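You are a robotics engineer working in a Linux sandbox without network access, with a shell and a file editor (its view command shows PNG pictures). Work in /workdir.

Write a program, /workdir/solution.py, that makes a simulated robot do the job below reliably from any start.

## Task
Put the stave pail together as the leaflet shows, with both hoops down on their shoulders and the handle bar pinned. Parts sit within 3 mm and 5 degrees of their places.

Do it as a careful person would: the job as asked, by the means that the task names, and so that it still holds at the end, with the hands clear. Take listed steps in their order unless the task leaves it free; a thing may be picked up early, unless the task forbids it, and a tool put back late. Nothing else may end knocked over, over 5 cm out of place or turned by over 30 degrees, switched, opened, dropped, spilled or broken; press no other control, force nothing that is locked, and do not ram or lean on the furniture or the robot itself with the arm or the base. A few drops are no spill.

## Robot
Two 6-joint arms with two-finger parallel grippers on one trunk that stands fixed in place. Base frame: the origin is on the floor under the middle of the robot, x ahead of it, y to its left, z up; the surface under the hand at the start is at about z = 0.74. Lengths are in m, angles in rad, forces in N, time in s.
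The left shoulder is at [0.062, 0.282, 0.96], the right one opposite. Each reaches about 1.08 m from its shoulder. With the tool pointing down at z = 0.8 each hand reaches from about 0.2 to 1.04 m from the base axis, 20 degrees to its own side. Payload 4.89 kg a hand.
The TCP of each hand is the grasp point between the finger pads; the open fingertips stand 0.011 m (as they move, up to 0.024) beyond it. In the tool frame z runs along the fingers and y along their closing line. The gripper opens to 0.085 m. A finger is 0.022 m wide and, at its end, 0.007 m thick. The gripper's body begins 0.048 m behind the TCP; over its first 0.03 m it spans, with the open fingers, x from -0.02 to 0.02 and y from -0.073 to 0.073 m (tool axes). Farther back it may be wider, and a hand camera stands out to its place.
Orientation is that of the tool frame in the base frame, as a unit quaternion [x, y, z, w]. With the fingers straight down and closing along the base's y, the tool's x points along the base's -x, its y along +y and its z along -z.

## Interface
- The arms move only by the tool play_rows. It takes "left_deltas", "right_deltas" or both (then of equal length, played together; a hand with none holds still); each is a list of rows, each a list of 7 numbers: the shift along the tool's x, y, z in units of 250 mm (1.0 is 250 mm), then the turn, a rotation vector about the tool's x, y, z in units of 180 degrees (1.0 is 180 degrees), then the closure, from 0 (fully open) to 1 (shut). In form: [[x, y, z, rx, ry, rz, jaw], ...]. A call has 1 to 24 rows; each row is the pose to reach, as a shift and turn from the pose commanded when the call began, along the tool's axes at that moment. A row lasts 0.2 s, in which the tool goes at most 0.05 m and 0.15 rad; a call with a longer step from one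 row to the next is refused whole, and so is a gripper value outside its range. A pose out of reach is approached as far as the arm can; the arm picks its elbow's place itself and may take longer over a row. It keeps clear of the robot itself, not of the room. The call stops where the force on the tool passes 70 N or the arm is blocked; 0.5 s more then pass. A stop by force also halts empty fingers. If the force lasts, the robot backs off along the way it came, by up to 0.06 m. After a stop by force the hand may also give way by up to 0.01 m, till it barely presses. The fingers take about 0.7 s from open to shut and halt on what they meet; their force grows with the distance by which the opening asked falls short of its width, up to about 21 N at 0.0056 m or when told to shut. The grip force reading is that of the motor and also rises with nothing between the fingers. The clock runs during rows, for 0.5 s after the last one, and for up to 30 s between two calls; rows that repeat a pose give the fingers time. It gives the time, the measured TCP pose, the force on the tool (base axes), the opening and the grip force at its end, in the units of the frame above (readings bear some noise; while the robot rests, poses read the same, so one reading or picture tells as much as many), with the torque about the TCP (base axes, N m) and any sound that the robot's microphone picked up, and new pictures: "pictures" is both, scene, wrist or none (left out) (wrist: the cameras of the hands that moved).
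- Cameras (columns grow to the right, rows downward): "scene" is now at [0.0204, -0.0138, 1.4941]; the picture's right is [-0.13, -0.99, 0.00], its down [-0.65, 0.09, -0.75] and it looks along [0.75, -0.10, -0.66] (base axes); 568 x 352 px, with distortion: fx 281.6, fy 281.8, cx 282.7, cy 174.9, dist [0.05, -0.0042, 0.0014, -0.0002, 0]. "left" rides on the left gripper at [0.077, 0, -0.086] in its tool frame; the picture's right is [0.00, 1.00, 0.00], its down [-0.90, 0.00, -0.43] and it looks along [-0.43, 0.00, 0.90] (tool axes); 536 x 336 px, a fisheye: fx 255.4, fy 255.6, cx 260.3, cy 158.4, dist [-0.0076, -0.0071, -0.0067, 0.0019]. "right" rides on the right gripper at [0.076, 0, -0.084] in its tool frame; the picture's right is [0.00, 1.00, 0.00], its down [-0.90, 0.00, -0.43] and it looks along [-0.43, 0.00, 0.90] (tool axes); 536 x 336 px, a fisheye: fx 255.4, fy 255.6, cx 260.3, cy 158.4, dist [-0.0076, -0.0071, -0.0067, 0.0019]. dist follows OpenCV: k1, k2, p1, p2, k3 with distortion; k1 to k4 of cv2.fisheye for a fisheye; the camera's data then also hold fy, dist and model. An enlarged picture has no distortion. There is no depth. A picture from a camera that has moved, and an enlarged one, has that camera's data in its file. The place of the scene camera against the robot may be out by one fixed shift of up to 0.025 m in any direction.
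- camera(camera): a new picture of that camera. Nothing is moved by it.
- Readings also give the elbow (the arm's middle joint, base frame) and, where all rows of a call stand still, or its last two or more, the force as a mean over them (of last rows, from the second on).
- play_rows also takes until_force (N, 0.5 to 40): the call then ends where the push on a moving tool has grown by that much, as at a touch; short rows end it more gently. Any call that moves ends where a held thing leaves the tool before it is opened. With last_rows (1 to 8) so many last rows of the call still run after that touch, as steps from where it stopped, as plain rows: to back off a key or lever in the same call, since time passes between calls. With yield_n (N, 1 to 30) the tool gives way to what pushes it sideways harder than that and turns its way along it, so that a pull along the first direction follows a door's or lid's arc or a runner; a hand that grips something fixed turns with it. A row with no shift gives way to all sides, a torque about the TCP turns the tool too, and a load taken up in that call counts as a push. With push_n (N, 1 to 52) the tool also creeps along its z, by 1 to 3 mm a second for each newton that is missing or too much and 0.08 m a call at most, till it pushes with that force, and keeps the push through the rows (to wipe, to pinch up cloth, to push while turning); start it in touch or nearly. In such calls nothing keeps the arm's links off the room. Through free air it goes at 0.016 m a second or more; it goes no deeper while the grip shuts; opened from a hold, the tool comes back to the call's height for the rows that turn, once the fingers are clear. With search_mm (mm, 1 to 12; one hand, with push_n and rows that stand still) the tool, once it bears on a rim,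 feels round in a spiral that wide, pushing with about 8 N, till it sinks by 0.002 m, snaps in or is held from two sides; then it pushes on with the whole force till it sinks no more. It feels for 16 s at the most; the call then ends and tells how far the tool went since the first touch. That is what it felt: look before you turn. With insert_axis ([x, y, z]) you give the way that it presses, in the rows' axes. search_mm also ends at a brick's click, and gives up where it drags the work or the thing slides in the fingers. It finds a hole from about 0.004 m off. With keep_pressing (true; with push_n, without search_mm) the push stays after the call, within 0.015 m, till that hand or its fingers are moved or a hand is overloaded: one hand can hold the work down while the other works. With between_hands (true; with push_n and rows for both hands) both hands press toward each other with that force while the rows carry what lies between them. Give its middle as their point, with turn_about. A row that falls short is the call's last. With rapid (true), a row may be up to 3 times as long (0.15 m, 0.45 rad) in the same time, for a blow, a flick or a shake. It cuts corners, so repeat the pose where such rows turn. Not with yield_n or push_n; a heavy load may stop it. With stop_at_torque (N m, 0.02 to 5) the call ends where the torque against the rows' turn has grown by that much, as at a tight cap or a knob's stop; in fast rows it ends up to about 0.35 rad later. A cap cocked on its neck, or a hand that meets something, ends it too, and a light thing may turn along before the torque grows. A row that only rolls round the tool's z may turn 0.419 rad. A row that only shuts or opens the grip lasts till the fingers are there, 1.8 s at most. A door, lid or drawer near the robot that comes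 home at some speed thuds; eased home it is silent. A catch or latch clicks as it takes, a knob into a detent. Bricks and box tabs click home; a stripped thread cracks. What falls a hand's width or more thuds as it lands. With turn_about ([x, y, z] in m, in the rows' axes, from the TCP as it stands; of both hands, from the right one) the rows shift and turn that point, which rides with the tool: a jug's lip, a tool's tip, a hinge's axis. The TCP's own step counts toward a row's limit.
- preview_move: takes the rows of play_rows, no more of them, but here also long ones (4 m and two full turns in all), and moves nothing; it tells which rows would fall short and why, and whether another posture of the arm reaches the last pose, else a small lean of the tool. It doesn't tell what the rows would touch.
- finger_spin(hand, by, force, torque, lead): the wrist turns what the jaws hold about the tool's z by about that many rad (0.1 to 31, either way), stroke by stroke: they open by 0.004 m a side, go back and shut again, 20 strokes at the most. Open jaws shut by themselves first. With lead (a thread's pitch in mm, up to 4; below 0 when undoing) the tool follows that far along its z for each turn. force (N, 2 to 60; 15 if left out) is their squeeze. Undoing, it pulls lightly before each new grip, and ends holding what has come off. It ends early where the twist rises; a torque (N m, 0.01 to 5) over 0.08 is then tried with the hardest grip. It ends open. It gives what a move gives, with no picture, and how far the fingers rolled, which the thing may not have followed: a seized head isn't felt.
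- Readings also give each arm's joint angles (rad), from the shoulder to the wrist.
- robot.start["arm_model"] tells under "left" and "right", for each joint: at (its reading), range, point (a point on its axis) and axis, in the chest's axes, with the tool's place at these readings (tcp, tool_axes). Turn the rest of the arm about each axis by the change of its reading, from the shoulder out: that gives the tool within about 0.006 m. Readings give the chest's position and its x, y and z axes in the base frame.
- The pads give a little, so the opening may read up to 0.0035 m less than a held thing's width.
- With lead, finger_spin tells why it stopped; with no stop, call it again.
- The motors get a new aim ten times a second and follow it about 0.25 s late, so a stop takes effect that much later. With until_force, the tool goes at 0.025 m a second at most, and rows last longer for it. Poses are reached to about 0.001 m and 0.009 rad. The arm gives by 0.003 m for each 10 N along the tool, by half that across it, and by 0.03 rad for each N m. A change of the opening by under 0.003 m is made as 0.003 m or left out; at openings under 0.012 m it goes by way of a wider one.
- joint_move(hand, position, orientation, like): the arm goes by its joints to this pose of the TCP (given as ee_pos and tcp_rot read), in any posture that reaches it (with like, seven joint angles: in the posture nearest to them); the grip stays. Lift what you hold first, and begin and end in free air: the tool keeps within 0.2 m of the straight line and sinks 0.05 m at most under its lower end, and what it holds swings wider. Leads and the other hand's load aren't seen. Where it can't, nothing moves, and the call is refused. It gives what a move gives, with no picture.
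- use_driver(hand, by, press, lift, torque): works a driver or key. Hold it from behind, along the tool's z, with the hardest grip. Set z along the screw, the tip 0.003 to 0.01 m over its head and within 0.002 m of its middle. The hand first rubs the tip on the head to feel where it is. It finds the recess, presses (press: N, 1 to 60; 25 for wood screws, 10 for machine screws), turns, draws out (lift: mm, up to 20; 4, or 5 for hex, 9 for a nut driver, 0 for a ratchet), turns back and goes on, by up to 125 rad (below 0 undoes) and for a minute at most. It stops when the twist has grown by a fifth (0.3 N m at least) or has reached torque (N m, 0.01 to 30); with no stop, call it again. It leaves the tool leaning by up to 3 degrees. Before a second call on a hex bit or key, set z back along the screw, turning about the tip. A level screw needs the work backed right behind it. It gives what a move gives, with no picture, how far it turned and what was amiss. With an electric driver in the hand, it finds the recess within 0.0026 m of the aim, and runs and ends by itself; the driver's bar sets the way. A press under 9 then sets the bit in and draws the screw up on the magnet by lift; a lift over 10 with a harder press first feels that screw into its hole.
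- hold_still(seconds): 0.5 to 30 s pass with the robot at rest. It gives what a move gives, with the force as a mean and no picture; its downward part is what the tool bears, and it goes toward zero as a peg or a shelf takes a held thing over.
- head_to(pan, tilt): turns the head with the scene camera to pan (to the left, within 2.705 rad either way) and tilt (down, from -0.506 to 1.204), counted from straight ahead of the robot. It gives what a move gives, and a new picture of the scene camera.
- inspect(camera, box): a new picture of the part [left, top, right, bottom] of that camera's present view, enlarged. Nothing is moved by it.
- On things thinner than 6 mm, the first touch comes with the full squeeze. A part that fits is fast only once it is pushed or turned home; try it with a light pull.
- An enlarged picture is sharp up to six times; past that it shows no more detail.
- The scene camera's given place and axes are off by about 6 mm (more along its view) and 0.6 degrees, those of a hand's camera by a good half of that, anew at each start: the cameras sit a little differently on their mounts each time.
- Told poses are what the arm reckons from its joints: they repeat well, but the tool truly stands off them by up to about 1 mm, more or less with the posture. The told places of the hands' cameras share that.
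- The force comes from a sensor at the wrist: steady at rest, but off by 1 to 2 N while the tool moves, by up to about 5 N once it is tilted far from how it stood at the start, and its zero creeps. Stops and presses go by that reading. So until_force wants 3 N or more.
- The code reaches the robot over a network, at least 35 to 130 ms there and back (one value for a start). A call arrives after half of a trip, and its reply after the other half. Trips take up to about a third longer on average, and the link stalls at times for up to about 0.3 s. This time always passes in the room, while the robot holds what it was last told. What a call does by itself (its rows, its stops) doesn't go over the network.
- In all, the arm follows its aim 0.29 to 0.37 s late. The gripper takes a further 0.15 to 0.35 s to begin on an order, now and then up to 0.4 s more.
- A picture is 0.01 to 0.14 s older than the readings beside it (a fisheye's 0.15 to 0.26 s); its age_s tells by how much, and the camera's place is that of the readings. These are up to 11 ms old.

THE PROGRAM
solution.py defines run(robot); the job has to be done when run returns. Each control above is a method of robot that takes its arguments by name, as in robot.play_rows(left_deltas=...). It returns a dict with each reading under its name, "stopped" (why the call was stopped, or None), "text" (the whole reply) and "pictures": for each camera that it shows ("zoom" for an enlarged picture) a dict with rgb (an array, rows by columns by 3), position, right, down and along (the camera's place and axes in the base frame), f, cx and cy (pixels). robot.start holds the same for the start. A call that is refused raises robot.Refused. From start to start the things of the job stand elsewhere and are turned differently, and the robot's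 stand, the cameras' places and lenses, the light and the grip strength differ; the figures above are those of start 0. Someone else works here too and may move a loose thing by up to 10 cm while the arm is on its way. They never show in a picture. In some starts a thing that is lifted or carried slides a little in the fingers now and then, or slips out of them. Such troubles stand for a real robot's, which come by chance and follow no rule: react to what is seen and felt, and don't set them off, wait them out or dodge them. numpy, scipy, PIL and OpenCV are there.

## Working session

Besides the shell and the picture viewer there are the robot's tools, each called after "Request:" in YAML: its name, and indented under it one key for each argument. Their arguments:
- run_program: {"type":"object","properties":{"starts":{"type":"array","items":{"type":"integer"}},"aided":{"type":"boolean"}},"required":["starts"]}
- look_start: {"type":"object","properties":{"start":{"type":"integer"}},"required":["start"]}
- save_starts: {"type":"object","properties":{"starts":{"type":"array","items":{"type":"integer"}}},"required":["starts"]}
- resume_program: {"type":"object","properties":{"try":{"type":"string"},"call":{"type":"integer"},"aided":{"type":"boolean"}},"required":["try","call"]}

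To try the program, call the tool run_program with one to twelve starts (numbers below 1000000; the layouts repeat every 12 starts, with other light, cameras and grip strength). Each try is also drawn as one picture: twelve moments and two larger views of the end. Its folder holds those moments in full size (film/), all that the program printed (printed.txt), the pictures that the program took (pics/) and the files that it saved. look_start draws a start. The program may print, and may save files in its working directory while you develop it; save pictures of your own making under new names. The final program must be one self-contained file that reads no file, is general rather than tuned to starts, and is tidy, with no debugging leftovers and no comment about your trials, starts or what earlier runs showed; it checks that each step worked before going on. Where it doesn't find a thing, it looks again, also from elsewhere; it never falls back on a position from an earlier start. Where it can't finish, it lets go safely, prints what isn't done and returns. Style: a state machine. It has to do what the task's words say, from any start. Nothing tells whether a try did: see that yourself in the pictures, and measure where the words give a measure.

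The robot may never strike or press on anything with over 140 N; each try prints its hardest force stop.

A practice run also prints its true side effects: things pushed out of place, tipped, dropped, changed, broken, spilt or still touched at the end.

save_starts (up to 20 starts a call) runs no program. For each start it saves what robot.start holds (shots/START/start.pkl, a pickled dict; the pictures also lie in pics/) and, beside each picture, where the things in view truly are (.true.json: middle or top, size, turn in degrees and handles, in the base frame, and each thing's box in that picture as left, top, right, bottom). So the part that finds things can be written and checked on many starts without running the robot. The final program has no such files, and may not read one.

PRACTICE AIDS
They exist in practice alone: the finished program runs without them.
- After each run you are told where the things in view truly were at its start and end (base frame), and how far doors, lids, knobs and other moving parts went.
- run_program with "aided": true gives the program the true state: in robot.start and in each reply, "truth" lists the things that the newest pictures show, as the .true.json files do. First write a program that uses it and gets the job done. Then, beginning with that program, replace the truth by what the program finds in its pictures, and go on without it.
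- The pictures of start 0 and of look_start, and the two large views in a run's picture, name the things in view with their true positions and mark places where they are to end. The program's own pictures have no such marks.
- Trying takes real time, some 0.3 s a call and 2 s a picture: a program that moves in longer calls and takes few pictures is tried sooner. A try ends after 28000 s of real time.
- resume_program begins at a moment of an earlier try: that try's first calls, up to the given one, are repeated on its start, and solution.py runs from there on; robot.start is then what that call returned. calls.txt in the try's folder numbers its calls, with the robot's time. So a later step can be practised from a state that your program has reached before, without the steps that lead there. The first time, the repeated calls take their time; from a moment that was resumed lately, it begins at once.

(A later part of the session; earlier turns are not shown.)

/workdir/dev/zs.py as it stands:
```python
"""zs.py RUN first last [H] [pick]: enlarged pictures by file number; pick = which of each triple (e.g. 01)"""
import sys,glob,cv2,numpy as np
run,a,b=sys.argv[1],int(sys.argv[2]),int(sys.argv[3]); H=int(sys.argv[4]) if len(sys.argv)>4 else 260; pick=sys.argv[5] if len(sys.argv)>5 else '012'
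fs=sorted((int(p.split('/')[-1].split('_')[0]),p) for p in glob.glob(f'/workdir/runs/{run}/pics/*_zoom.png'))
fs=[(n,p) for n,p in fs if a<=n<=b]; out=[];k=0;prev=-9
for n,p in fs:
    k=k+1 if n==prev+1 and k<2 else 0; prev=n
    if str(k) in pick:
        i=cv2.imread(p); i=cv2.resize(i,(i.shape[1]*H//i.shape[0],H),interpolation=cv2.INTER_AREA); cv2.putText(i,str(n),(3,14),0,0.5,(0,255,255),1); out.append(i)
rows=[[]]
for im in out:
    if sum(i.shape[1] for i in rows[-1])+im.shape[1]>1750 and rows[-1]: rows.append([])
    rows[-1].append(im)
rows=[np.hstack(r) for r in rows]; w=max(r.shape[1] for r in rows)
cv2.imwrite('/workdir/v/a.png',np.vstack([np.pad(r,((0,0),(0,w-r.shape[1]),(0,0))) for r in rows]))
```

View /workdir/v/a.png

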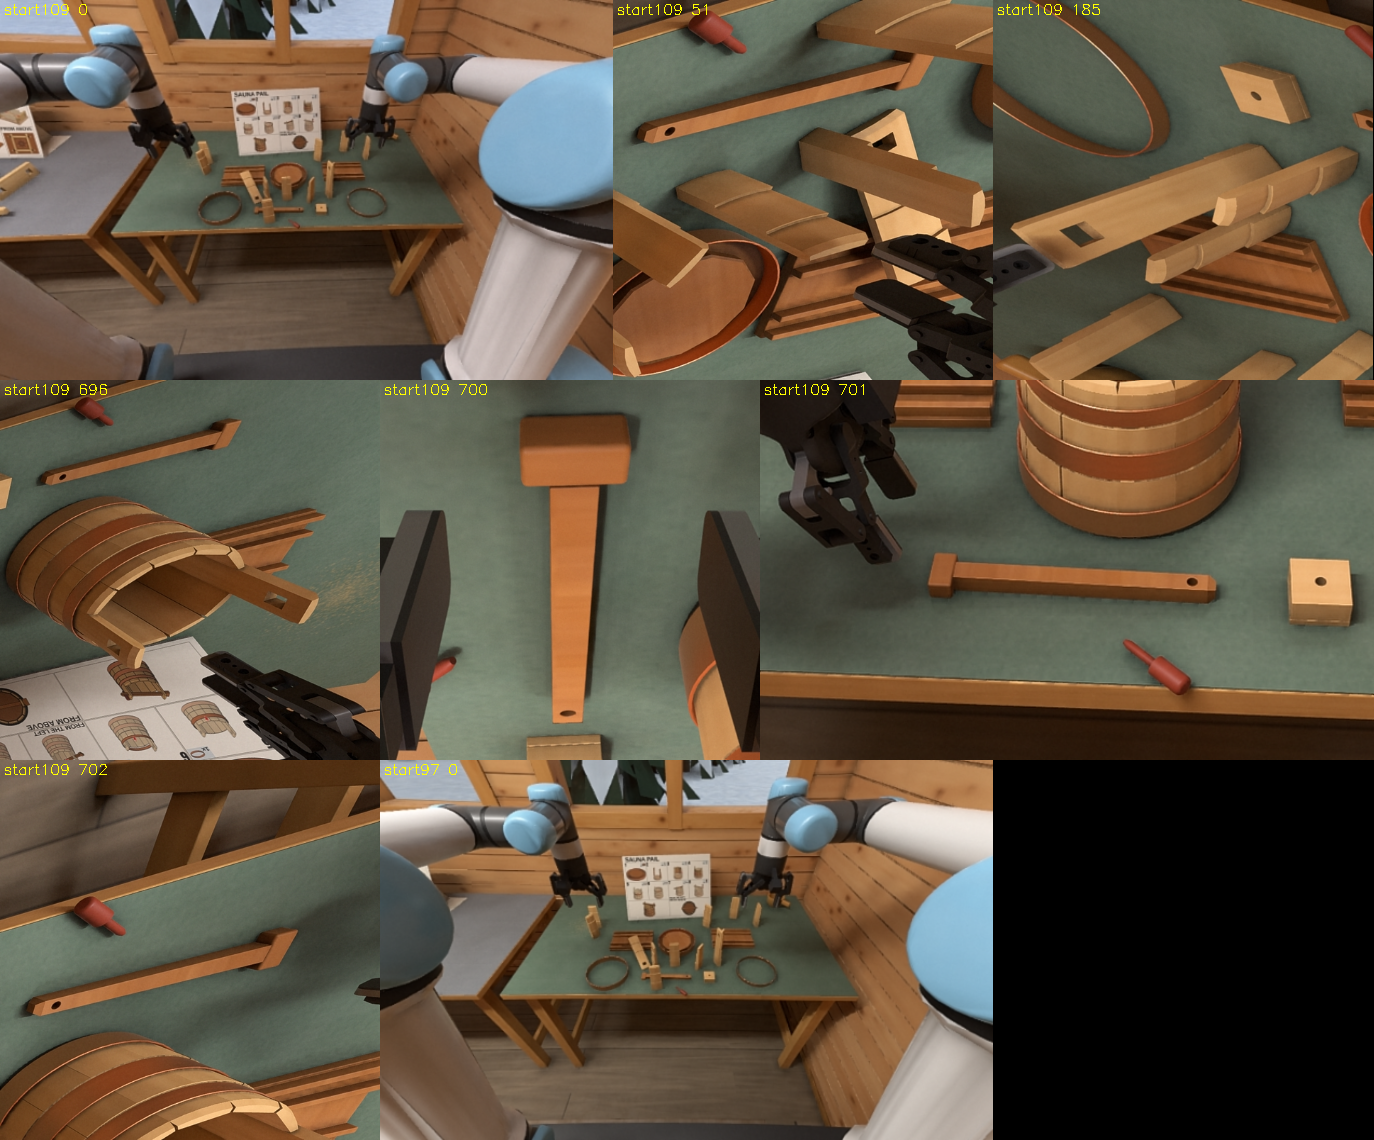

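```bash
cd /workdir && cmp solution.py dev/built_059.py && echo same
```

```text
same
```

Request:
run_program:
  starts: [120,121,114,115]

```text
start 120: the program ran to its end; ended at 2053 s after 1228 calls; force stops 0; side effects: none; picture: runs/061_start120/film.png
truly, at the start (base frame, m): pail bottom middle [0.66, 0.02, 0.754], turned -90.0 degrees; short stave middle [0.796, -0.153, 0.753], turned 1.0 degrees; short stave middle [0.624, -0.158, 0.8], turned -65.0 degrees; short stave middle [0.722, -0.298, 0.809], turned -59.0 degrees; long stave middle [0.845, -0.19, 0.746], turned -171.0 degrees; short stave middle [0.884, -0.072, 0.79], turned -71.0 degrees; short stave middle [0.808, -0.384, 0.8], turned 139.0 degrees; short stave middle [0.818, 0.128, 0.8], turned -122.0 degrees; short stave middle [0.823, 0.213, 0.8], turned 32.0 degrees; short stave middle [0.471, 0.234, 0.8], turned 58.0 degrees; long stave middle [0.793, 0.071, 0.829], turned 26.0 degrees; short stave middle [0.541, -0.077, 0.8], turned -48.0 degrees; short stave middle [0.75, 0.393, 0.8], turned -50.0 degrees; wide hoop middle [0.553, 0.364, 0.752], turned 100.0 degrees; narrow hoop middle [0.545, -0.332, 0.747], turned 112.0 degrees; handle bar middle [0.535, 0.163, 0.747], turned 5.0 degrees
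truly, at the end (base frame, m): pail bottom middle [0.66, 0.02, 0.754], turned -90.0 degrees; short stave middle [0.588, 0.02, 0.814], turned -90.0 degrees; short stave middle [0.732, 0.019, 0.814], turned 89.0 degrees; short stave middle [0.695, -0.043, 0.814], turned 29.0 degrees; long stave middle [0.659, 0.092, 0.843], turned 179.0 degrees; short stave middle [0.598, 0.056, 0.814], turned -120.0 degrees; short stave middle [0.722, 0.055, 0.814], turned 120.0 degrees; short stave middle [0.696, 0.081, 0.814], turned 150.0 degrees; short stave middle [0.624, -0.042, 0.814], turned -30.0 degrees; short stave middle [0.598, -0.016, 0.814], turned -61.0 degrees; long stave middle [0.659, -0.053, 0.843], turned 0.0 degrees; short stave middle [0.722, -0.017, 0.814], turned 59.0 degrees; short stave middle [0.624, 0.082, 0.814], turned -150.0 degrees; wide hoop middle [0.66, 0.019, 0.808], turned 55.0 degrees; narrow hoop middle [0.659, 0.02, 0.85], turned 157.0 degrees; handle bar middle [0.659, 0.014, 0.909], turned -90.0 degrees
pick: the short stave is not where it should be
drag: the fingers do not come down on the handle bar
Once more: the pin has shifted in the hand
The pail is together.

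start 121: the program ran to its end; ended at 1617 s after 932 calls; force stops 0; side effects: none; picture: runs/061_start121/film.png
truly, at the start (base frame, m): pail bottom middle [0.835, 0.038, 0.754], turned -87.0 degrees; short stave middle [0.98, -0.344, 0.8], turned 7.0 degrees; short stave middle [0.786, -0.147, 0.8], turned 152.0 degrees; short stave middle [0.705, 0.041, 0.8], turned -84.0 degrees; long stave middle [0.719, -0.133, 0.829], turned 22.0 degrees; short stave middle [0.588, 0.105, 0.8], turned -80.0 degrees; short stave middle [1.043, -0.244, 0.8], turned 80.0 degrees; short stave middle [0.957, 0.424, 0.8], turned -86.0 degrees; short stave middle [0.699, 0.123, 0.8], turned -156.0 degrees; short stave middle [0.886, 0.413, 0.8], turned -33.0 degrees; long stave middle [0.764, 0.195, 0.761], turned 116.0 degrees; short stave middle [0.968, -0.105, 0.8], turned -128.0 degrees; short stave middle [0.696, -0.055, 0.8], turned 150.0 degrees; wide hoop middle [0.656, 0.303, 0.752], turned 79.0 degrees; narrow hoop middle [0.673, -0.284, 0.747], turned 178.0 degrees; handle bar middle [0.639, 0.071, 0.747], turned -91.0 degrees
truly, at the end (base frame, m): pail bottom middle [0.776, 0.033, 0.754], turned -79.0 degrees; short stave middle [0.752, -0.035, 0.814], turned -19.0 degrees; short stave middle [0.73, 0.088, 0.814], turned -139.0 degrees; short stave middle [0.844, 0.008, 0.814], turned 70.0 degrees; long stave middle [0.789, -0.038, 0.843], turned 11.0 degrees; short stave middle [0.823, -0.022, 0.814], turned 41.0 degrees; short stave middle [0.721, -0.013, 0.814], turned -50.0 degrees; short stave middle [0.706, 0.021, 0.814], turned -79.0 degrees; short stave middle [0.831, 0.079, 0.814], turned 130.0 degrees; short stave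 middle [0.847, 0.045, 0.814], turned 101.0 degrees; long stave middle [0.763, 0.103, 0.843], turned -170.0 degrees; short stave middle [0.709, 0.058, 0.814], turned -109.0 degrees; short stave middle [0.801, 0.1, 0.814], turned 160.0 degrees; wide hoop middle [0.775, 0.032, 0.808], turned 14.0 degrees; narrow hoop middle [0.763, -0.254, 0.759], turned -179.0 degrees; handle bar middle [0.639, 0.071, 0.747], turned -91.0 degrees
Once more: the short stave has shifted in the hand
Once more: the short stave has shifted in the hand
Once more: the stave is not down in the groove
hand_over: there is no way to hand the short stave over
carry: stopped in row 7 (right hand): the held thing left the tool; the commanded pose is now the measured one
pick: the narrow hoop is not where it should be
pick: the narrow hoop is not where it should be
pick: the narrow hoop is not where it should be
pick: the narrow hoop is not where it should be
pick: the narrow hoop is not where it should be
pick: the narrow hoop is not where it should be
pick: the narrow hoop is not where it should be
pick: the narrow hoop is not where it should be
Not done. Not fitted: narrow hoop, handle bar, pin. Askew: none.

start 114: the program ran to its end; ended at 2066 s after 1218 calls; force stops 0; side effects: none; picture: runs/061_start114/film.png
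truly, at the start (base frame, m): pail bottom middle [0.661, 0.043, 0.754], turned 12.0 degrees; short stave middle [0.708, -0.373, 0.8], turned -156.0 degrees; short stave middle [0.885, -0.063, 0.8], turned -127.0 degrees; short stave middle [0.824, -0.367, 0.8], turned 101.0 degrees; long stave middle [0.616, -0.343, 0.753], turned 175.0 degrees; short stave middle [0.761, -0.049, 0.759], turned 11.0 degrees; short stave middle [0.701, -0.091, 0.8], turned 5.0 degrees; short stave middle [0.857, 0.052, 0.8], turned -157.0 degrees; short stave middle [0.783, 0.056, 0.756], turned 174.0 degrees; short stave middle [0.877, 0.294, 0.8], turned 86.0 degrees; long stave middle [0.797, 0.141, 0.757], turned 105.0 degrees; short stave middle [0.819, 0.441, 0.8], turned 80.0 degrees; short stave middle [0.812, 0.032, 0.747], turned -11.0 degrees; wide hoop middle [0.586, 0.341, 0.752], turned 30.0 degrees; narrow hoop middle [0.571, -0.214, 0.747], turned -176.0 degrees; handle bar middle [0.51, 0.078, 0.747], turned 100.0 degrees
truly, at the end (base frame, m): pail bottom middle [0.661, 0.043, 0.754], turned 12.0 degrees; short stave middle [0.715, 0.09, 0.814], turned 131.0 degrees; short stave middle [0.613, 0.096, 0.814], turned -138.0 degrees; short stave middle [0.729, 0.02, 0.814], turned 72.0 degrees; long stave middle [0.675, -0.028, 0.843], turned 11.0 degrees; short stave middle [0.709, -0.011, 0.814], turned 41.0 degrees; short stave middle [0.593, 0.066, 0.814], turned -108.0 degrees; short stave middle [0.684, 0.111, 0.814], turned 161.0 degrees; short stave middle [0.591, 0.028, 0.814], turned -78.0 degrees; short stave middle [0.732, 0.057, 0.814], turned 102.0 degrees; long stave middle [0.646, 0.114, 0.843], turned -169.0 degrees; short stave middle [0.638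, -0.025, 0.814], turned -19.0 degrees; short stave middle [0.608, -0.005, 0.814], turned -48.0 degrees; wide hoop middle [0.661, 0.043, 0.808], turned -7.0 degrees; narrow hoop middle [0.661, 0.043, 0.849], turned 167.0 degrees; handle bar middle [0.662, 0.037, 0.909], turned -78.0 degrees
pick: the fingers did not close on the short stave
pick: the fingers did not close on the short stave
pick: the fingers did not close on the short stave
pick: the fingers did not close on the short stave
pick: the fingers did not close on the short stave
The pail is together.

start 115: the program ran to its end; ended at 1172 s after 800 calls; force stops 0; side effects: none; picture: runs/061_start115/film.png
truly, at the start (base frame, m): pail bottom middle [0.813, 0.014, 0.754], turned -41.0 degrees; short stave middle [0.812, -0.254, 0.809], turned 94.0 degrees; short stave middle [0.978, -0.249, 0.8], turned 76.0 degrees; short stave middle [1.045, -0.251, 0.8], turned -103.0 degrees; long stave middle [0.873, -0.411, 0.746], turned 113.0 degrees; short stave middle [0.649, -0.113, 0.8], turned 58.0 degrees; short stave middle [0.822, -0.371, 0.8], turned 43.0 degrees; short stave middle [0.99, 0.3, 0.8], turned 10.0 degrees; short stave middle [0.91, 0.195, 0.8], turned 50.0 degrees; short stave middle [0.794, 0.19, 0.809], turned -32.0 degrees; long stave middle [0.872, 0.268, 0.756], turned 178.0 degrees; short stave middle [0.803, 0.304, 0.809], turned 154.0 degrees; short stave middle [0.764, 0.44, 0.8], turned 2.0 degrees; wide hoop middle [0.599, 0.307, 0.752], turned 138.0 degrees; narrow hoop middle [0.65, -0.307, 0.747], turned 96.0 degrees; handle bar middle [0.569, 0.04, 0.747], turned 75.0 degrees
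truly, at the end (base frame, m): pail bottom middle [0.79, -0.005, 0.754], turned -38.0 degrees; short stave middle [0.861, -0.014, 0.814], turned 82.0 degrees; short stave middle [0.719, 0.004, 0.814], turned -97.0 degrees; short stave middle [0.732, 0.038, 0.814], turned -127.0 degrees; long stave middle [0.781, -0.076, 0.843], turned -7.0 degrees; short stave middle [0.818, -0.071, 0.814], turned 23.0 degrees; short stave middle [0.847, -0.049, 0.814], turned 53.0 degrees; short stave middle [0.747, -0.062, 0.814], turned -37.0 degrees; short stave middle [0.724, -0.033, 0.814], turned -67.0 degrees; short stave middle [0.761, 0.06, 0.814], turned -158.0 degrees; long stave middle [0.799, 0.067, 0.843], turned 172.0 degrees; short stave middle [0.833, 0.053, 0.814], turned 143.0 degrees; short stave middle [0.856, 0.023, 0.814], turned 113.0 degrees; wide hoop middle [0.791, -0.004, 0.808], turned 72.0 degrees; narrow hoop middle [0.791, -0.004, 0.849], turned 150.0 degrees; handle bar middle [0.79, -0.01, 0.909], turned -97.0 degrees
draw: the pail is not where it should be
Once more: the pin is not down in its hole
Once more: the pin is not down in its hole
Once more: the pin is not down in its hole
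Once more: the pin is not down in its hole
Once more: the pin is not down in its hole
set_pin: the pin is not down in its hole
Once more: the pin is not down in its hole
The pail is together.
```

```bash
cd /workdir; ls runs/061_start121/pics | grep png | sort -n | tail -130 | tr '\n' ' '; tail -12 runs/061_start121/calls.txt
```

```text
744_scene.png 745_zoom.png 746_zoom.png 747_zoom.png 748_zoom.png 749_zoom.png 750_zoom.png 753_zoom.png 754_zoom.png 755_zoom.png 760_left.png 762_left.png 764_left.png 766_left.png 768_left.png 770_left.png 772_left.png 775_right.png 777_right.png 779_right.png 781_right.png 783_right.png 785_right.png 789_scene.png 790_scene.png 791_zoom.png 792_zoom.png 793_zoom.png 794_zoom.png 795_zoom.png 796_zoom.png 799_zoom.png 800_zoom.png 801_zoom.png 806_left.png 808_left.png 810_left.png 812_left.png 814_left.png 816_left.png 818_left.png 821_right.png 823_right.png 825_right.png 827_right.png 829_right.png 831_right.png 834_scene.png 835_scene.png 836_zoom.png 837_zoom.png 838_zoom.png 839_zoom.png 840_zoom.png 841_zoom.png 844_zoom.png 845_zoom.png 846_zoom.png 851_left.png 853_left.png 855_left.png 857_left.png 859_left.png 861_left.png 863_left.png 866_right.png 868_right.png 870_right.png 872_right.png 874_right.png 876_right.png 879_scene.png 880_scene.png 881_zoom.png 882_zoom.png 883_zoom.png 884_zoom.png 885_zoom.png 886_zoom.png 889_zoom.png 890_zoom.png 891_zoom.png 896_left.png 898_left.png 900_left.png 902_left.png 904_left.png 906_left.png 908_left.png 911_right.png 913_right.png 915_right.png 917_right.png 919_right.png 921_right.png 924_scene.png 925_scene.png 926_zoom.png 927_zoom.png 928_zoom.png 929_zoom.png 930_zoom.png 931_zoom.png 934_zoom.png 935_zoom.png 936_zoom.png 941_left.png 943_left.png 945_left.png 947_left.png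 949_left.png 951_left.png 953_left.png 956_right.png 958_right.png 960_right.png 962_right.png 964_right.png 966_right.png 969_scene.png 970_scene.png 971_zoom.png 972_zoom.png 973_zoom.png 974_zoom.png 975_zoom.png 976_zoom.png 979_zoom.png 980_zoom.png 981_zoom.png 921 1602.3 s inspect
922 1602.4 s inspect
923 1602.8 s inspect
924 1602.9 s inspect
925 1603.0 s inspect
926 1607.9 s play_rows
927 1611.7 s play_rows
928 1611.7 s inspect
929 1611.8 s inspect
930 1611.9 s inspect
931 1613.3 s play_rows
932 1617.0 s play_rows
```

```bash
cd /workdir && cat src/g_find.py
```

```text
from f_grasp import *  # dev

# ----------------------------------------------------- finding what is there

class Grid:
    """Square cells over a rectangle of the table, into which pictures are swept at a chosen height."""

    def __init__(self, rectangle, step):
        self.low, self.step = rectangle[0], step
        blocks = np.ceil((rectangle[1] - rectangle[0]) / step / 8).astype(int)
        self.size = tuple(8 * blocks)
        self.coarse = self.points(8 * np.moveaxis(np.indices(blocks + 2), 0, -1) - 4.5, 0.0)

    def points(self, cells, z):
        xy = self.low + self.step * np.asarray(cells)
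        return np.concatenate([xy, z + 0 * xy[..., :1]], -1)

    def cells(self, pts):
        cells = np.round((pts[..., :2] - self.low) / self.step).astype(int)
        return tuple(np.clip(cells, 0, np.subtract(self.size, 1)).T)

    def pixels(self, view, z):
        return cv2.resize(view.project(self.coarse + z * EZ).astype(np.float32), None, fx=8, fy=8)[8:-8, 8:-8]

    def sweep(self, view, image, z):
        return cv2.remap(image, self.pixels(view, z), None, cv2.INTER_LINEAR)


def find_table(views, z):
    """The rectangle of the green top, as its least and greatest x and y."""
    grid = Grid(np.array([[0.2, -1.0], [1.5, 1.0]]), 5 * MM)
    green = sum(grid.sweep(v, np.minimum(colours(v)[..., TABLE], unmasked(v)), z) / 255 for v in views)
    seen = sum(grid.sweep(v, unmasked(v), z) / 255 for v in views)
    top = cv2.morphologyEx((green > 0.3 * seen + 0.1).astype(np.uint8), cv2.MORPH_OPEN, np.ones((5, 5)))
    labels, _ = ndimage.label(cv2.dilate(top, np.ones((9, 9))))
    cells = np.argwhere((labels == np.bincount(labels[top > 0], minlength=2).argmax()) & (top > 0))
    if len(cells) < 8000:
        raise Trouble("the table is not in sight")
    return grid.points(np.percentile(cells, [0.1, 99.9], axis=0), z)[:, :2]


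@cached
def edge_image(view):
    """Per pixel, in 127ths: how clearly an edge runs there, as a vector at twice the angle of its normal."""
    channels = contrast(view).astype(np.float32) / 128
    gx, gy = cv2.Sobel(channels, -1, 1, 0), cv2.Sobel(channels, -1, 0, 1)
    xx, yy, xy = (gx * gx).sum(2), (gy * gy).sum(2), (gx * gy).sum(2)
    size = np.sqrt(xx + yy) + 1e-3
    clear = ramp(size, 0.7, 3) * ramp(size / cv2.dilate(size, np.ones((3, 3))), 0.55, 0.9)
    return (127 * cv2.merge([xx - yy, 2 * xy]) * (clear / size ** 2)[..., None]).astype(np.int8)


class Layer:
    """The level edges and a tint on which the views agree, within a range of heights."""

    def __init__(self, grid, views, heights, known, tint):
        self.grid = grid
        sums = np.zeros((len(heights),) + grid.size + (4,), np.float32)
        for view in views:
            free = cv2.erode(unmasked(view) * (1 - silhouette(view, known)), np.ones((5, 5))) / np.float32(255)
            image = np.dstack([edge_image(view) / np.float32(127), tint(colours(view)) / np.float32(255), free])
            image[..., :3] *= free[..., None]
            along = np.gradient(grid.pixels(view, heights[0]), axis=0).view(np.complex64)
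            back = np.conj(along / (np.abs(along) + 1e-9)) ** 2
            for total, z in zip(sums, heights):
                swept = grid.sweep(view, image, z)
                swept.view(np.complex64)[..., :1] *= back
                total += swept
        sums /= sums[..., 3:] + 2
        best = np.hypot(sums[..., 0], sums[..., 1]).argmax(0)
        self.edges = np.take_along_axis(sums, best[None, ..., None], 0)[0, ..., :2].copy()
        self.height = np.asarray(heights)[best]
        self.tint = sums[..., 2].max(0)

    def matches(self, outline, turns, count, tinted=False):
        """Where an outline, given as a closed line of points, lies on the edges: (merit, flat pose), best first."""
        step = self.grid.step
        reach = math.ceil(np.linalg.norm(outline, axis=1).max() / step) + 1
        ends = np.vstack([outline, outline[:1]]) @ [1, 1j] / step
        sides = [np.linspace(a, b, math.ceil(2 * abs(b - a)), endpoint=False) for a, b in zip(ends, ends[1:])]
        line = np.concatenate(sides)
        along = np.conj(np.gradient(line))
        edges = np.pad(self.edges, ((reach, reach), (reach, reach), (0, 0)))
        merit, angle = np.zeros(self.grid.size), np.zeros(self.grid.size)
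        for turn in turns:
            spin = np.exp(1j * turn)
            cells = np.round((line * spin).view(float).reshape(-1, 2)).astype(int) + reach
            template = np.zeros((2 * reach + 1,) * 2 + (2,), np.float32)
            normals = -(along / np.abs(along) / spin) ** 2 / len(line)
            np.add.at(template, tuple(cells.T), normals.view(float).reshape(-1, 2))
            found = cv2.matchTemplate(edges, template, cv2.TM_CCORR)
            if tinted:
                inside = cv2.fillConvexPoly(np.zeros(template.shape[:2], np.float32), cv2.convexHull(cells[:, ::-1]), 1)
                found *= 0.15 + 0.85 * cv2.filter2D(self.tint, -1, inside / inside.sum())
            angle[found > merit] = turn
            merit = np.maximum(merit, found)
        peaks = np.argwhere((merit == ndimage.maximum_filter(merit, 11)) & (merit > 0.04))
        peaks = sorted(map(tuple, peaks), key=lambda cell: -merit[cell])[:count]
        return [(merit[cell], pose(self.grid.points(cell, 0.0), rot(angle[cell] * EZ))) for cell in peaks]

    def level(self, flat, outline):
        """The height of the edges under an outline."""
        cells = self.grid.cells(apply(flat, layers(*[(outline * [t, 1], 0) for t in np.linspace(0.1, 0.9, 9)])))
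        return np.average(self.height[cells], weights=(self.edges[cells] ** 2).sum(1) + 1e-6)


def rectangle(length, width):
    return np.array([[-1, -1], [1, -1], [1, 1], [-1, 1]]) * [length / 2, width / 2]


def pale(classes):
    return classes[..., PALE]


def pine(classes):
    return np.minimum(classes[..., WOOD], classes[..., PALE])


def paper(classes):
    return 255 - np.maximum(classes[..., WOOD], classes[..., TABLE])


def red(classes):
    return classes[..., RED]


def nearest_views(thing, views, count=10):
    showing = [v for v in views if sample(unmasked(v), v.project(thing.middle[None]))[0] > 250]
    return sorted(showing, key=lambda v: np.linalg.norm(v.pose[:3, 3] - thing.middle))[:count]


def core(thing):
    """Points well inside a thing that is all of one piece."""
    shape = thing.shape
    return apply(thing.T, shape.middle + 0.6 * (shape.sparse[::3] - shape.middle))


def crown(stave):
    """Points inside the top of a stave."""
    heights = STAVE_LENGTH[stave.kind] - np.array([5, 9, 13]) * MM
    return apply(stave.T, cuboid(np.linspace(-11, 11, 5) * MM, (5 * MM,), heights))


def share(points, views, colour):
    """How much of what lies at the points shows this class of colour."""
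    pixels = [(v, v.project(points)) for v in views]
    shown = [sample(colours(v), px)[sample(unmasked(v), px) > 250, colour] for v, px in pixels]
    return np.concatenate(shown + [[0]]).mean() / 255


def clashes(thing, others):
    close = [o for o in others if np.linalg.norm(o.middle - thing.middle) < o.shape.radius + thing.shape.radius]
    return any((o.shape.depths(apply(inv(o.T), core(thing))).min(1) < 0).mean() > 0.15 for o in close)


def turned_over(thing):
    """The thing in the poses that look much like its own."""
    about_middle = lambda turn: thing.T @ pose(thing.shape.middle, rot(turn)) @ pose(-thing.shape.middle)
    if thing.kind in STAVE_LENGTH:
        return [thing.at(about_middle(math.pi * axis)) for axis in (EX, EY, EZ)]
    if thing.kind == "bottom":
        return [thing.at(about_middle(side * FACET / 3 * EZ)) for side in (1, -1)]
    return []


COUNTS = {"bottom": 1, "wide": 1, "narrow": 1, "short": 10, "long": 2, "bar": 1, "pin": 1,
          "rack": 2, "block": 1, "leaflet": 1}
FAINT, SEEN, SURE, CERTAIN = 0.25, 0.4, 0.52, 0.6


def freedom(world, thing):
    """How a thing may differ from its pose. One that rests on the table is put exactly there and can only slide."""
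    stave = thing.kind in STAVE_LENGTH
    if thing.kind == "pin" and abs(thing.T[2, 2]) < 0.15:
        level = frame(thing.T[:3, 2] * [1, 1, 0], EZ)
    elif stave and thing.T[2, 1] > math.cos(0.015):
        level = laid_flat(world, thing)[:3, :3]
    elif tilt_of(thing.T) < 0.015:
        level = rot(yaw_of(thing.T) * EZ)
    else:
        return FREE
    thing.T = centred(thing.kind, thing.middle, level).T
    height = thing.skin[:, 2].min() - (world.ground(thing.middle) if stave else world.table_z)
    if height > 4 * MM:
        return UPRIGHT
    thing.T = shifted(thing.T, -height * EZ)
    return FLAT


def right_way_round(world, thing, views, others):
    """The likeliest of the poses that look much alike; one that rests flat is likelier than one that doesn't."""
    guesses = [thing.at(thing.T)] + turned_over(thing)
    guesses += [g.at(laid_flat(world, g)) for g in guesses if g.kind in STAVE_LENGTH and g.T[2, 1] > 0.92]

    def merit(guess):
        spread = freedom(world, guess)
        fit(guess, views, others, COARSE[1:], spread)
        sunk = max(0.0, world.table_z - 1.5 * MM - guess.skin[:, 2].min())
        return likeness(guess, views, others) - 15 * sunk + 0.05 * (spread == FLAT)

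    return max(guesses, key=merit)


def hoop_on(bottom, kind, views, others):
    """The best fit of a hoop that has caught at any height on the staves."""
    guesses = [Thing(kind, shifted(bottom.T, z * EZ)) for z in np.arange(HOOP_Z[kind], STAVE_TOP + 7 * MM, 7 * MM)]
    return max(guesses, key=lambda guess: fit(guess, views, others, COARSE, (0.002, 0.002, 0.01, 0.1, 0.1, 1e-6)))


class Survey:
    """Brings the world up to date with a set of views. The things in `joined` can only move as one."""

    def __init__(self, world, views, joined=()):
        self.world, self.views, self.joined = world, views, joined
        self.grid = Grid(world.table + [[0.005, 0.05], [-0.04, -0.05]], 2.5 * MM)

    def update(self):
        for step in (self.find_pail, self.drop_gone, self.find_furniture, self.calibrate, self.find_standing_staves,
                     self.calibrate, self.find_rings, self.find_lying_staves, self.find_small_things, self.find_pin,
                     self.find_leaning_staves, self.calibrate, self.review, self.note_clutter):
            step()

    def unknowns(self):
        joined = [t for t in self.joined if t in self.world.things]
        loose = [Unknown([t], freedom(self.world, t)) for t in self.world.things if t not in joined]
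        return loose + [Unknown(joined, FLAT)] if joined else loose

    def share(self, thing, colour, points=core):
        return share(points(thing), nearest_views(thing, self.views), colour)

    def is_there(self, thing):
        judge(thing, outlines(thing, nearest_views(thing, self.views), self.world.things))
        if thing.kind in STAVE_LENGTH and thing in self.joined:
            return thing.visible < 60 or self.share(thing, PALE, crown) > 0.65
        least = SURE if thing.kind in SLENDER and thing not in self.joined else FAINT
        return thing.visible < 60 or thing.score > least

    def find_pail(self):
        """If the joined things are not where they were, look for them as one wherever a rim shows."""
        def guess(T):
            group = [t.at(T @ inv(self.joined[0].T) @ t.T) for t in self.joined]
            adjust([Unknown(group, FLAT)], nearest_views(group[0], self.views, 6), reaches=COARSE)
            return group

        if len(self.joined) > 1:
            start = self.joined[0].T
            groups = [guess(start)]
            if borne_out(groups[0]) < SEEN:
                rims = self.layer(range(5, 30, 5), (), paper).matches(polygon(RIM - MM, 48), [0], 30)
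                places = [pose([*T[:2, 3], start[2, 3]], start[:3, :3]) for _, T in rims]
                places = [T for T in places if gap(T, start)[0] < 0.13][:3]
                groups += [guess(T @ turned(yaw * EZ)) for T in places for yaw in degrees(0, 8, 16, 24)]
            best = max(groups, key=borne_out)
            for thing, found in zip(self.joined, best if borne_out(best) > SEEN else ()):
                thing.T = found.T

    def drop_gone(self):
        self.calibrate()
        self.world.things = list(filter(self.is_there, self.world.things))

    def missing(self, *kinds):
        return sum(COUNTS[kind] - len(self.world.of_kind(kind)) for kind in kinds)

    def wanted(self, *kinds):
        """How many more of these kinds are looked for: the missing ones, and better finds for the doubtful ones."""
        doubtful = [t for t in self.world.of_kind(*kinds) if t.score < CERTAIN and t not in self.joined]
        return self.missing(*kinds) + len(doubtful)

    def layer(self, heights, known, tint):
        return Layer(self.grid, self.views, self.world.table_z + np.array(heights) * MM, known, tint)

    def standing(self, kind, flat, height=0.0):
        return Thing(kind, shifted(flat, (self.world.table_z + height) * EZ))

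    def best(self, guesses, spread=FREE, reaches=COARSE):
        """Fit each guess to the pictures and give the one that they bear out best."""
        views = nearest_views(guesses[0], self.views)
        for guess in guesses:
            fit(guess, views, self.world.things, reaches, spread)
        return max(guesses, key=lambda guess: guess.score)

    def right_way_round(self, thing):
        return right_way_round(self.world, thing, nearest_views(thing, self.views), self.world.things)

    def admit(self, finds, least=SEEN):
        things = self.world.things
        for thing in sorted(finds, key=lambda t: -t.score - t.shape.radius * 3):
            if thing.score > least and self.wanted(thing.kind) and not clashes(thing, things):
                things.append(thing)
                if self.missing(thing.kind) < 0:
                    things.remove(min(set(self.world.of_kind(thing.kind)) - set(self.joined), key=lambda t: t.score))

    def find_furniture(self):
        layer = self.layer(range(5, 30, 5), self.world.things, paper)
        front = rectangle(0.04, LEAFLET[0]) + [0.02, 0]
        found = layer.matches(front, np.radians(range(-40, 41, 2)), 3 * self.missing("leaflet"), True)
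        self.admit([self.best([self.standing("leaflet", T)], FLAT, (20, 15, 10, 6, 4, 3)) for _, T in found], FAINT)
        found = layer.matches(rectangle(*2 * RACK[:2]), np.radians(range(0, 180, 5)), 3 * self.missing("rack"))
        self.admit([self.best([self.standing("rack", T)], FLAT) for _, T in found], FAINT)

    def find_rings(self):
        layer = self.layer(range(5, 30, 5), self.world.of_kind("bottom", *HOOPS, *STAVE_LENGTH), paper)
        kinds = [kind for kind in ("bottom", *HOOPS) if self.missing(kind)]
        yaws = {kind: (0,) if kind in HOOPS else (0, 0.17, 0.35) for kind in kinds}
        rings = [self.best([self.standing(kind, T @ turned(yaw * EZ)) for yaw in yaws[kind]], FLAT)
                 for _, T in layer.matches(polygon(0.08, 48), [0], len(kinds) + 1) for kind in kinds]
        for ring in sorted(rings, key=lambda t: -t.score):
            hollow = self.share(ring, TABLE) > 0.15
            apart = all(gap(ring.T, other.T)[0] > 0.03 for other in self.world.of_kind("bottom", *HOOPS))
            if apart and hollow == (ring.kind in HOOPS) and ring.score > FAINT and self.missing(ring.kind):
                self.world.things.append(ring)
        for kind in HOOPS if len(self.joined) > FACETS else []:
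            if self.missing(kind):
                bottom = self.joined[0]
                self.admit([hoop_on(bottom, kind, nearest_views(bottom, self.views), self.world.things)])

    def find_standing_staves(self):
        finds, top = [], rectangle(0.038, 0.009)
        for kind, length in STAVE_LENGTH.items():
            layer = self.layer(length / MM + np.array([-2, 2.5, 7]), self.world.of_kind(*STAVE_LENGTH), pine)
            for _, T in layer.matches(top, np.radians(range(0, 180, 15)), 6 * self.wanted(kind), True):
                foot = np.clip(layer.level(T, top) + 2 * MM - length - self.world.table_z, 0, FLOOR)
                guesses = [self.standing(kind, T @ turned(a * EZ) @ pose(-5 * MM * EY), foot) for a in (0, math.pi)]
                if share(core(guesses[0]), self.views, WOOD) > 0.75:
                    finds.append(self.best(guesses, UPRIGHT))
        self.admit(finds)

    def find_lying_staves(self):
        layer = self.layer(range(5, 50, 5), self.world.of_kind("leaflet", *STAVE_LENGTH), pale)
        finds = []
        rolls_by_width = {0.039: (0,), 0.029: (-45, 45), 0.018: (-105, -75)}
        for kind, (width, rolls) in itertools.product(STAVE_LENGTH, rolls_by_width.items()):
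            outline = rectangle(STAVE_LENGTH[kind], width)
            for _, T in layer.matches(outline, np.radians(range(0, 180, 4)), 2 * self.wanted(kind), True):
                middle = T[:3, 3] + layer.level(T, outline) * EZ
                lying = T[:3, :3] @ frame(EX, EY)
                guesses = [centred(kind, middle, lying @ rot(roll * EZ)) for roll in np.radians(rolls)]
                if any(self.share(guesses[0], colour) > 0.75 for colour in (WOOD, PALE)):
                    finds.append(self.best(guesses))
        finds = [self.right_way_round(t) for t in finds if t.score > 0.3 and self.share(t, PALE) > 0.72]
        self.admit(finds, SURE)

    def find_small_things(self):
        layer = self.layer(range(5, 30, 5), self.world.things, red)
        h, head = BAR_SIDE / 2, 15 * MM
        side = np.array([[-BAR_END, head], [BAR_NECK, head], [BAR_NECK, h], [BAR_END, h]])
        outline = np.vstack([side, side[::-1] * [1, -1]])
        found = layer.matches(outline, np.radians(range(0, 360, 4)), 3 * self.missing("bar"))
        self.admit([self.best([self.standing("bar", T @ turned(a * EZ), h) for a in (0, math.pi)]) for _, T in found])
        outline = rectangle(2 * BLOCK[0], 2 * BLOCK[0])
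        found = layer.matches(outline, np.radians(range(0, 90, 10)), 3 * self.missing("block"))
        self.admit([self.best([self.standing("block", T)], FLAT) for _, T in found])

    def find_pin(self):
        layer = self.layer(range(5, 55, 8), self.world.of_kind("leaflet"), red)
        redness = cv2.blur(layer.tint, (5, 5))
        spot = self.grid.points(np.unravel_index(redness.argmax(), redness.shape), self.world.table_z)
        head = (PIN_SHAFT + PIN_HEAD / 2) * EZ
        lying = [frame(heading(a), EZ) for a in np.arange(12) * math.pi / 6]
        guesses = [Thing("pin", pose(spot + PIN_HEAD_R * EZ - R @ head, R)) for R in lying] + [Thing("pin", pose(spot))]
        self.admit([self.best(guesses, (0.01, 0.01, 0.004, 0.1, 0.1, 0.4))])

    def leftovers(self):
        """Clouds of points that no view sees through and that the known things don't account for."""
        world, leaflets = self.world, self.world.of_kind("leaflet")
        grid, heights = Grid(world.table + [[0.01], [-0.02]], 5 * MM), world.table_z + np.arange(7, 200, 5) * MM
        votes = np.zeros((len(heights),) + grid.size + (3,), np.float32)
        for view in self.views:
            seen = unmasked(view)
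            ground = view.on_plane(np.dstack(np.indices(seen.shape)[::-1]), world.table_z)[..., :2]
            over_table = np.all((ground > world.table[0] + 0.01) & (ground < world.table[1] - 0.01), -1)
            classes, on_leaflet = colours(view), silhouette(view, leaflets)
            solid = np.maximum(classes[..., [WOOD, RED]].max(2), pale(classes) * (1 - on_leaflet))
            odd = np.where(on_leaflet, pine(classes), solid * over_table)
            odd *= 1 - cv2.dilate(silhouette(view, [t for t in world.things if t not in leaflets]), np.ones((5, 5)))
            image = np.minimum(np.dstack([255 - cv2.dilate(solid, np.ones((3, 3))), odd, seen]), seen[..., None])
            for total, z in zip(votes, heights):
                total += grid.sweep(view, image, z)
        clear, odd, seen = np.moveaxis(votes, -1, 0)
        solid = (clear < 0.08 * seen) & (odd > 0.2 * seen + 255)
        cells = np.argwhere(solid)
        points = grid.points(cells[:, 1:], heights[cells[:, :1]])
        for leaflet in leaflets:
            solid[tuple(cells.T)] = leaflet.shape.depths(apply(inv(leaflet.T), points))[:, 0] > 6 * MM
        labels = ndimage.label(solid)[0][tuple(cells.T)]
        clouds = [points[labels == k] for k, size in enumerate(np.bincount(labels)) if k and size > 50]
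        return [cloud for cloud in clouds if cloud[:, 2].min() < world.table_z + 0.05]

    def find_leaning_staves(self):
        finds = []
        for cloud in self.leftovers() if self.wanted(*STAVE_LENGTH) else []:
            centre = cloud.mean(0)
            along, across, _ = np.linalg.svd(cloud - centre, full_matrices=False)[2]
            along *= math.copysign(1, along[2])
            low, high = np.percentile((cloud - centre) @ along, [1, 99])
            for kind, length in STAVE_LENGTH.items():
                if self.wanted(kind) and high - low > 0.05:
                    middles = (low + length / 2, (low + high) / 2, high - length / 2)
                    guesses = [centred(kind, centre + t * along, frame(along, across) @ rot(roll * EZ))
                               for t in middles for roll in (0, 0.8, 1.6, 2.4)]
                    finds.append(self.right_way_round(self.best(guesses, reaches=(14, 10) + COARSE)))
        self.admit(finds, SURE)

    def calibrate(self):
        """Fit all things and the cameras' mounts together."""
        adjust(self.unknowns(), self.views, reaches=(6, 4, 3, 2, 1.5, 1.5), camera="mount")

    def review(self):
        """Settle which way round each thing is, now that all that hides it is known."""
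        things = self.world.things
        adjust(self.unknowns(), self.views, (), FINE, "jitter")
        for k, thing in enumerate(things):
            if thing not in self.joined:
                others = things[:k] + things[k + 1:]
                thing.T = right_way_round(self.world, thing, nearest_views(thing, self.views, 14), others).T
                freedom(self.world, thing)

    def note_clutter(self):
        points = np.vstack(self.leftovers() + [np.zeros((0, 3))])
        for leaflet in self.world.of_kind("leaflet"):
            points = points[leaflet.shape.depths(apply(inv(leaflet.T), points))[:, 0] > 0.035]
        self.world.clutter = thinned(points, 8 * MM)


def place_camera(world, views, reaches, offsets=((0, 0, 0),)):
    """Find a camera's mount from the known things, setting out from each of the offsets."""
    mount, tries = views[0].mount, []
    start = mount.T
    for offset in offsets:
        mount.T = shifted(start, offset)
        scores = adjust([Unknown(world.things, FIXED)], views, reaches=reaches, camera="mount")
        tries.append((np.mean(scores), mount.T))
    mount.T = max(tries, key=lambda pair: pair[0])[1]
```

```bash
cd /workdir && python - <<'E'
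import cv2,glob,numpy as np
ims=[]
fs=sorted((int(p.split('/')[-1].split('_')[0]),p) for p in glob.glob('runs/061_start121/pics/*.png'))
print([ (n,p.split('_')[-1][:-4]) for n,p in fs if 590<n<760])
for r,ns in (('061_start121',(979,980,981,956,958,960,962,964,966)),):
  for n in ns:
    p=sorted(glob.glob(f'runs/{r}/pics/{n:03d}_*.png'))[-1]; i=cv2.imread(p); i=cv2.resize(i,(i.shape[1]*360//i.shape[0],360)); cv2.putText(i,f'{r[4:]} {n}',(3,14),0,0.5,(0,255,255),1); ims.append(i)
rows=[np.hstack(ims[k:k+3]) for k in (0,3,6)]; w=max(r.shape[1] for r in rows)
cv2.imwrite('v/a.png',np.vstack([np.pad(r,((0,0),(0,w-r.shape[1]),(0,0))) for r in rows]))
E
```

```text
[(593, 'zoom'), (594, 'zoom'), (595, 'zoom'), (599, 'zoom'), (600, 'zoom'), (601, 'zoom'), (604, 'zoom'), (605, 'zoom'), (606, 'zoom'), (611, 'zoom'), (612, 'zoom'), (613, 'zoom'), (616, 'zoom'), (617, 'zoom'), (618, 'zoom'), (622, 'left'), (624, 'left'), (626, 'left'), (628, 'left'), (631, 'left'), (633, 'left'), (635, 'left'), (638, 'right'), (640, 'right'), (642, 'right'), (644, 'right'), (646, 'right'), (648, 'right'), (651, 'scene'), (652, 'scene'), (653, 'zoom'), (654, 'zoom'), (655, 'zoom'), (656, 'zoom'), (657, 'zoom'), (658, 'zoom'), (661, 'zoom'), (662, 'zoom'), (663, 'zoom'), (668, 'left'), (670, 'left'), (672, 'left'), (674, 'left'), (676, 'left'), (678, 'left'), (680, 'left'), (683, 'right'), (685, 'right'), (687, 'right'), (689, 'right'), (692, 'right'), (694, 'right'), (697, 'scene'), (698, 'scene'), (699, 'zoom'), (700, 'zoom'), (701, 'zoom'), (702, 'zoom'), (703, 'zoom'), (704, 'zoom'), (707, 'zoom'), (708, 'zoom'), (709, 'zoom'), (714, 'left'), (716, 'left'), (718, 'left'), (720, 'left'), (722, 'left'), (724, 'left'), (726, 'left'), (729, 'right'), (731, 'right'), (733, 'right'), (735, 'right'),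 (737, 'right'), (740, 'right'), (743, 'scene'), (744, 'scene'), (745, 'zoom'), (746, 'zoom'), (747, 'zoom'), (748, 'zoom'), (749, 'zoom'), (750, 'zoom'), (753, 'zoom'), (754, 'zoom'), (755, 'zoom')]
```

Request:
save_starts:
  starts: [121,115,120,114]

```text
shots/121: start.pkl, pics/000_scene.true.json, pics/000_right.true.json, pics/000_left.true.json
shots/115: start.pkl, pics/000_scene.true.json, pics/000_right.true.json, pics/000_left.true.json
shots/120: start.pkl, pics/000_scene.true.json, pics/000_right.true.json, pics/000_left.true.json
shots/114: start.pkl, pics/000_scene.true.json, pics/000_right.true.json, pics/000_left.true.json
```

View /workdir/v/a.png

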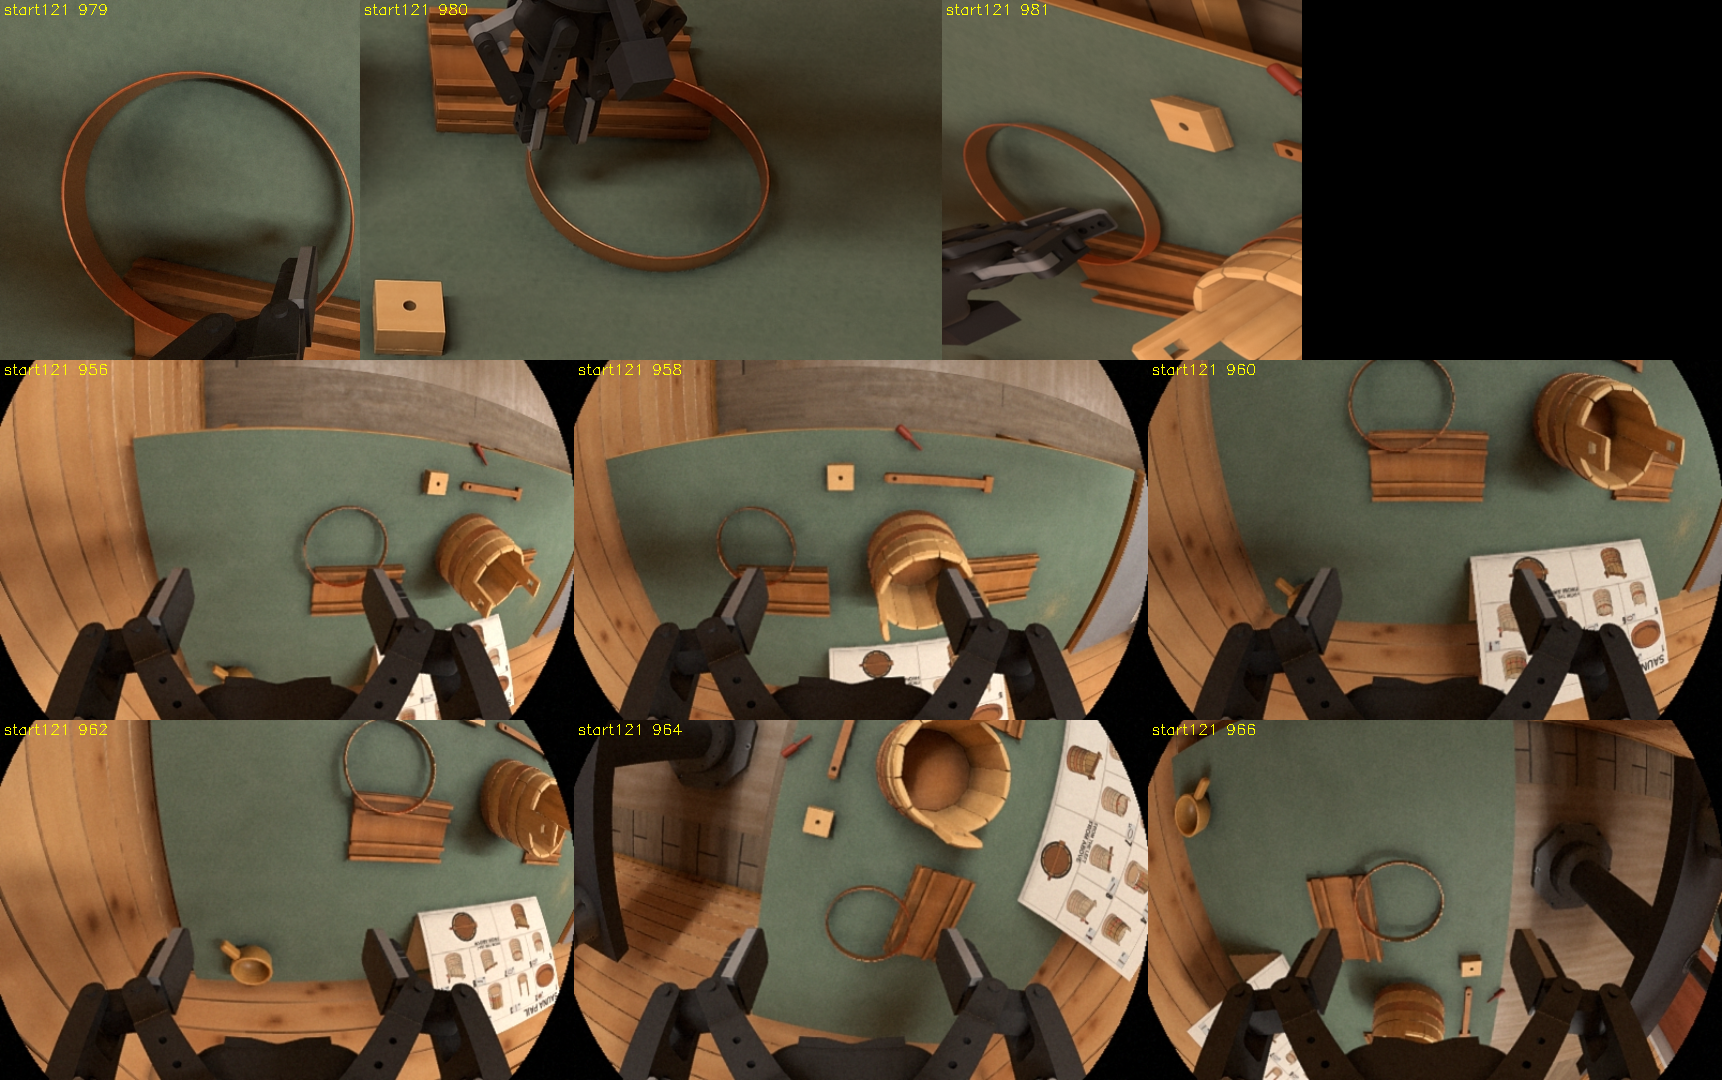

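```bash
cd /workdir && ls runs/061_start115/pics | grep png | sort -n | tail -125 | sed 's/.png//;s/zoom/z/' | tr '\n' ' '
```

```text
613_z 614_z 615_z 621_z 622_z 623_z 627_z 628_z 633_z 634_z 637_z 638_z 639_z 642_z 643_z 644_z 647_z 648_z 649_z 653_z 654_z 655_z 658_z 659_z 660_z 663_z 664_z 665_z 668_z 669_z 670_z 673_z 674_z 675_z 678_z 679_z 680_z 683_z 684_z 685_z 688_z 689_z 690_z 693_z 694_z 695_z 698_z 699_z 700_z 703_z 704_z 705_z 708_z 709_z 710_z 713_z 714_z 715_z 719_z 720_z 721_z 724_z 725_z 726_z 728_z 729_z 730_z 742_left 744_left 746_left 748_left 750_left 752_left 754_left 756_left 758_left 761_left 764_left 766_left 769_right 771_right 773_right 775_right 777_right 779_right 781_right 783_right 786_right 789_scene 790_scene 791_z 792_z 793_z 794_z 795_z 796_z 799_z 800_z 801_z 806_z 807_z 808_z 811_z 812_z 813_z 816_z 817_z 818_z 821_z 822_z 823_z 826_z 827_z 828_z 831_z 832_z 833_z 836_z 837_z 838_z 841_z 842_z 843_z 846_z 847_z 
```

```bash
cd /workdir && python dev/zs.py 061_start115 621 680 290 012
```

```text
(no output)
```

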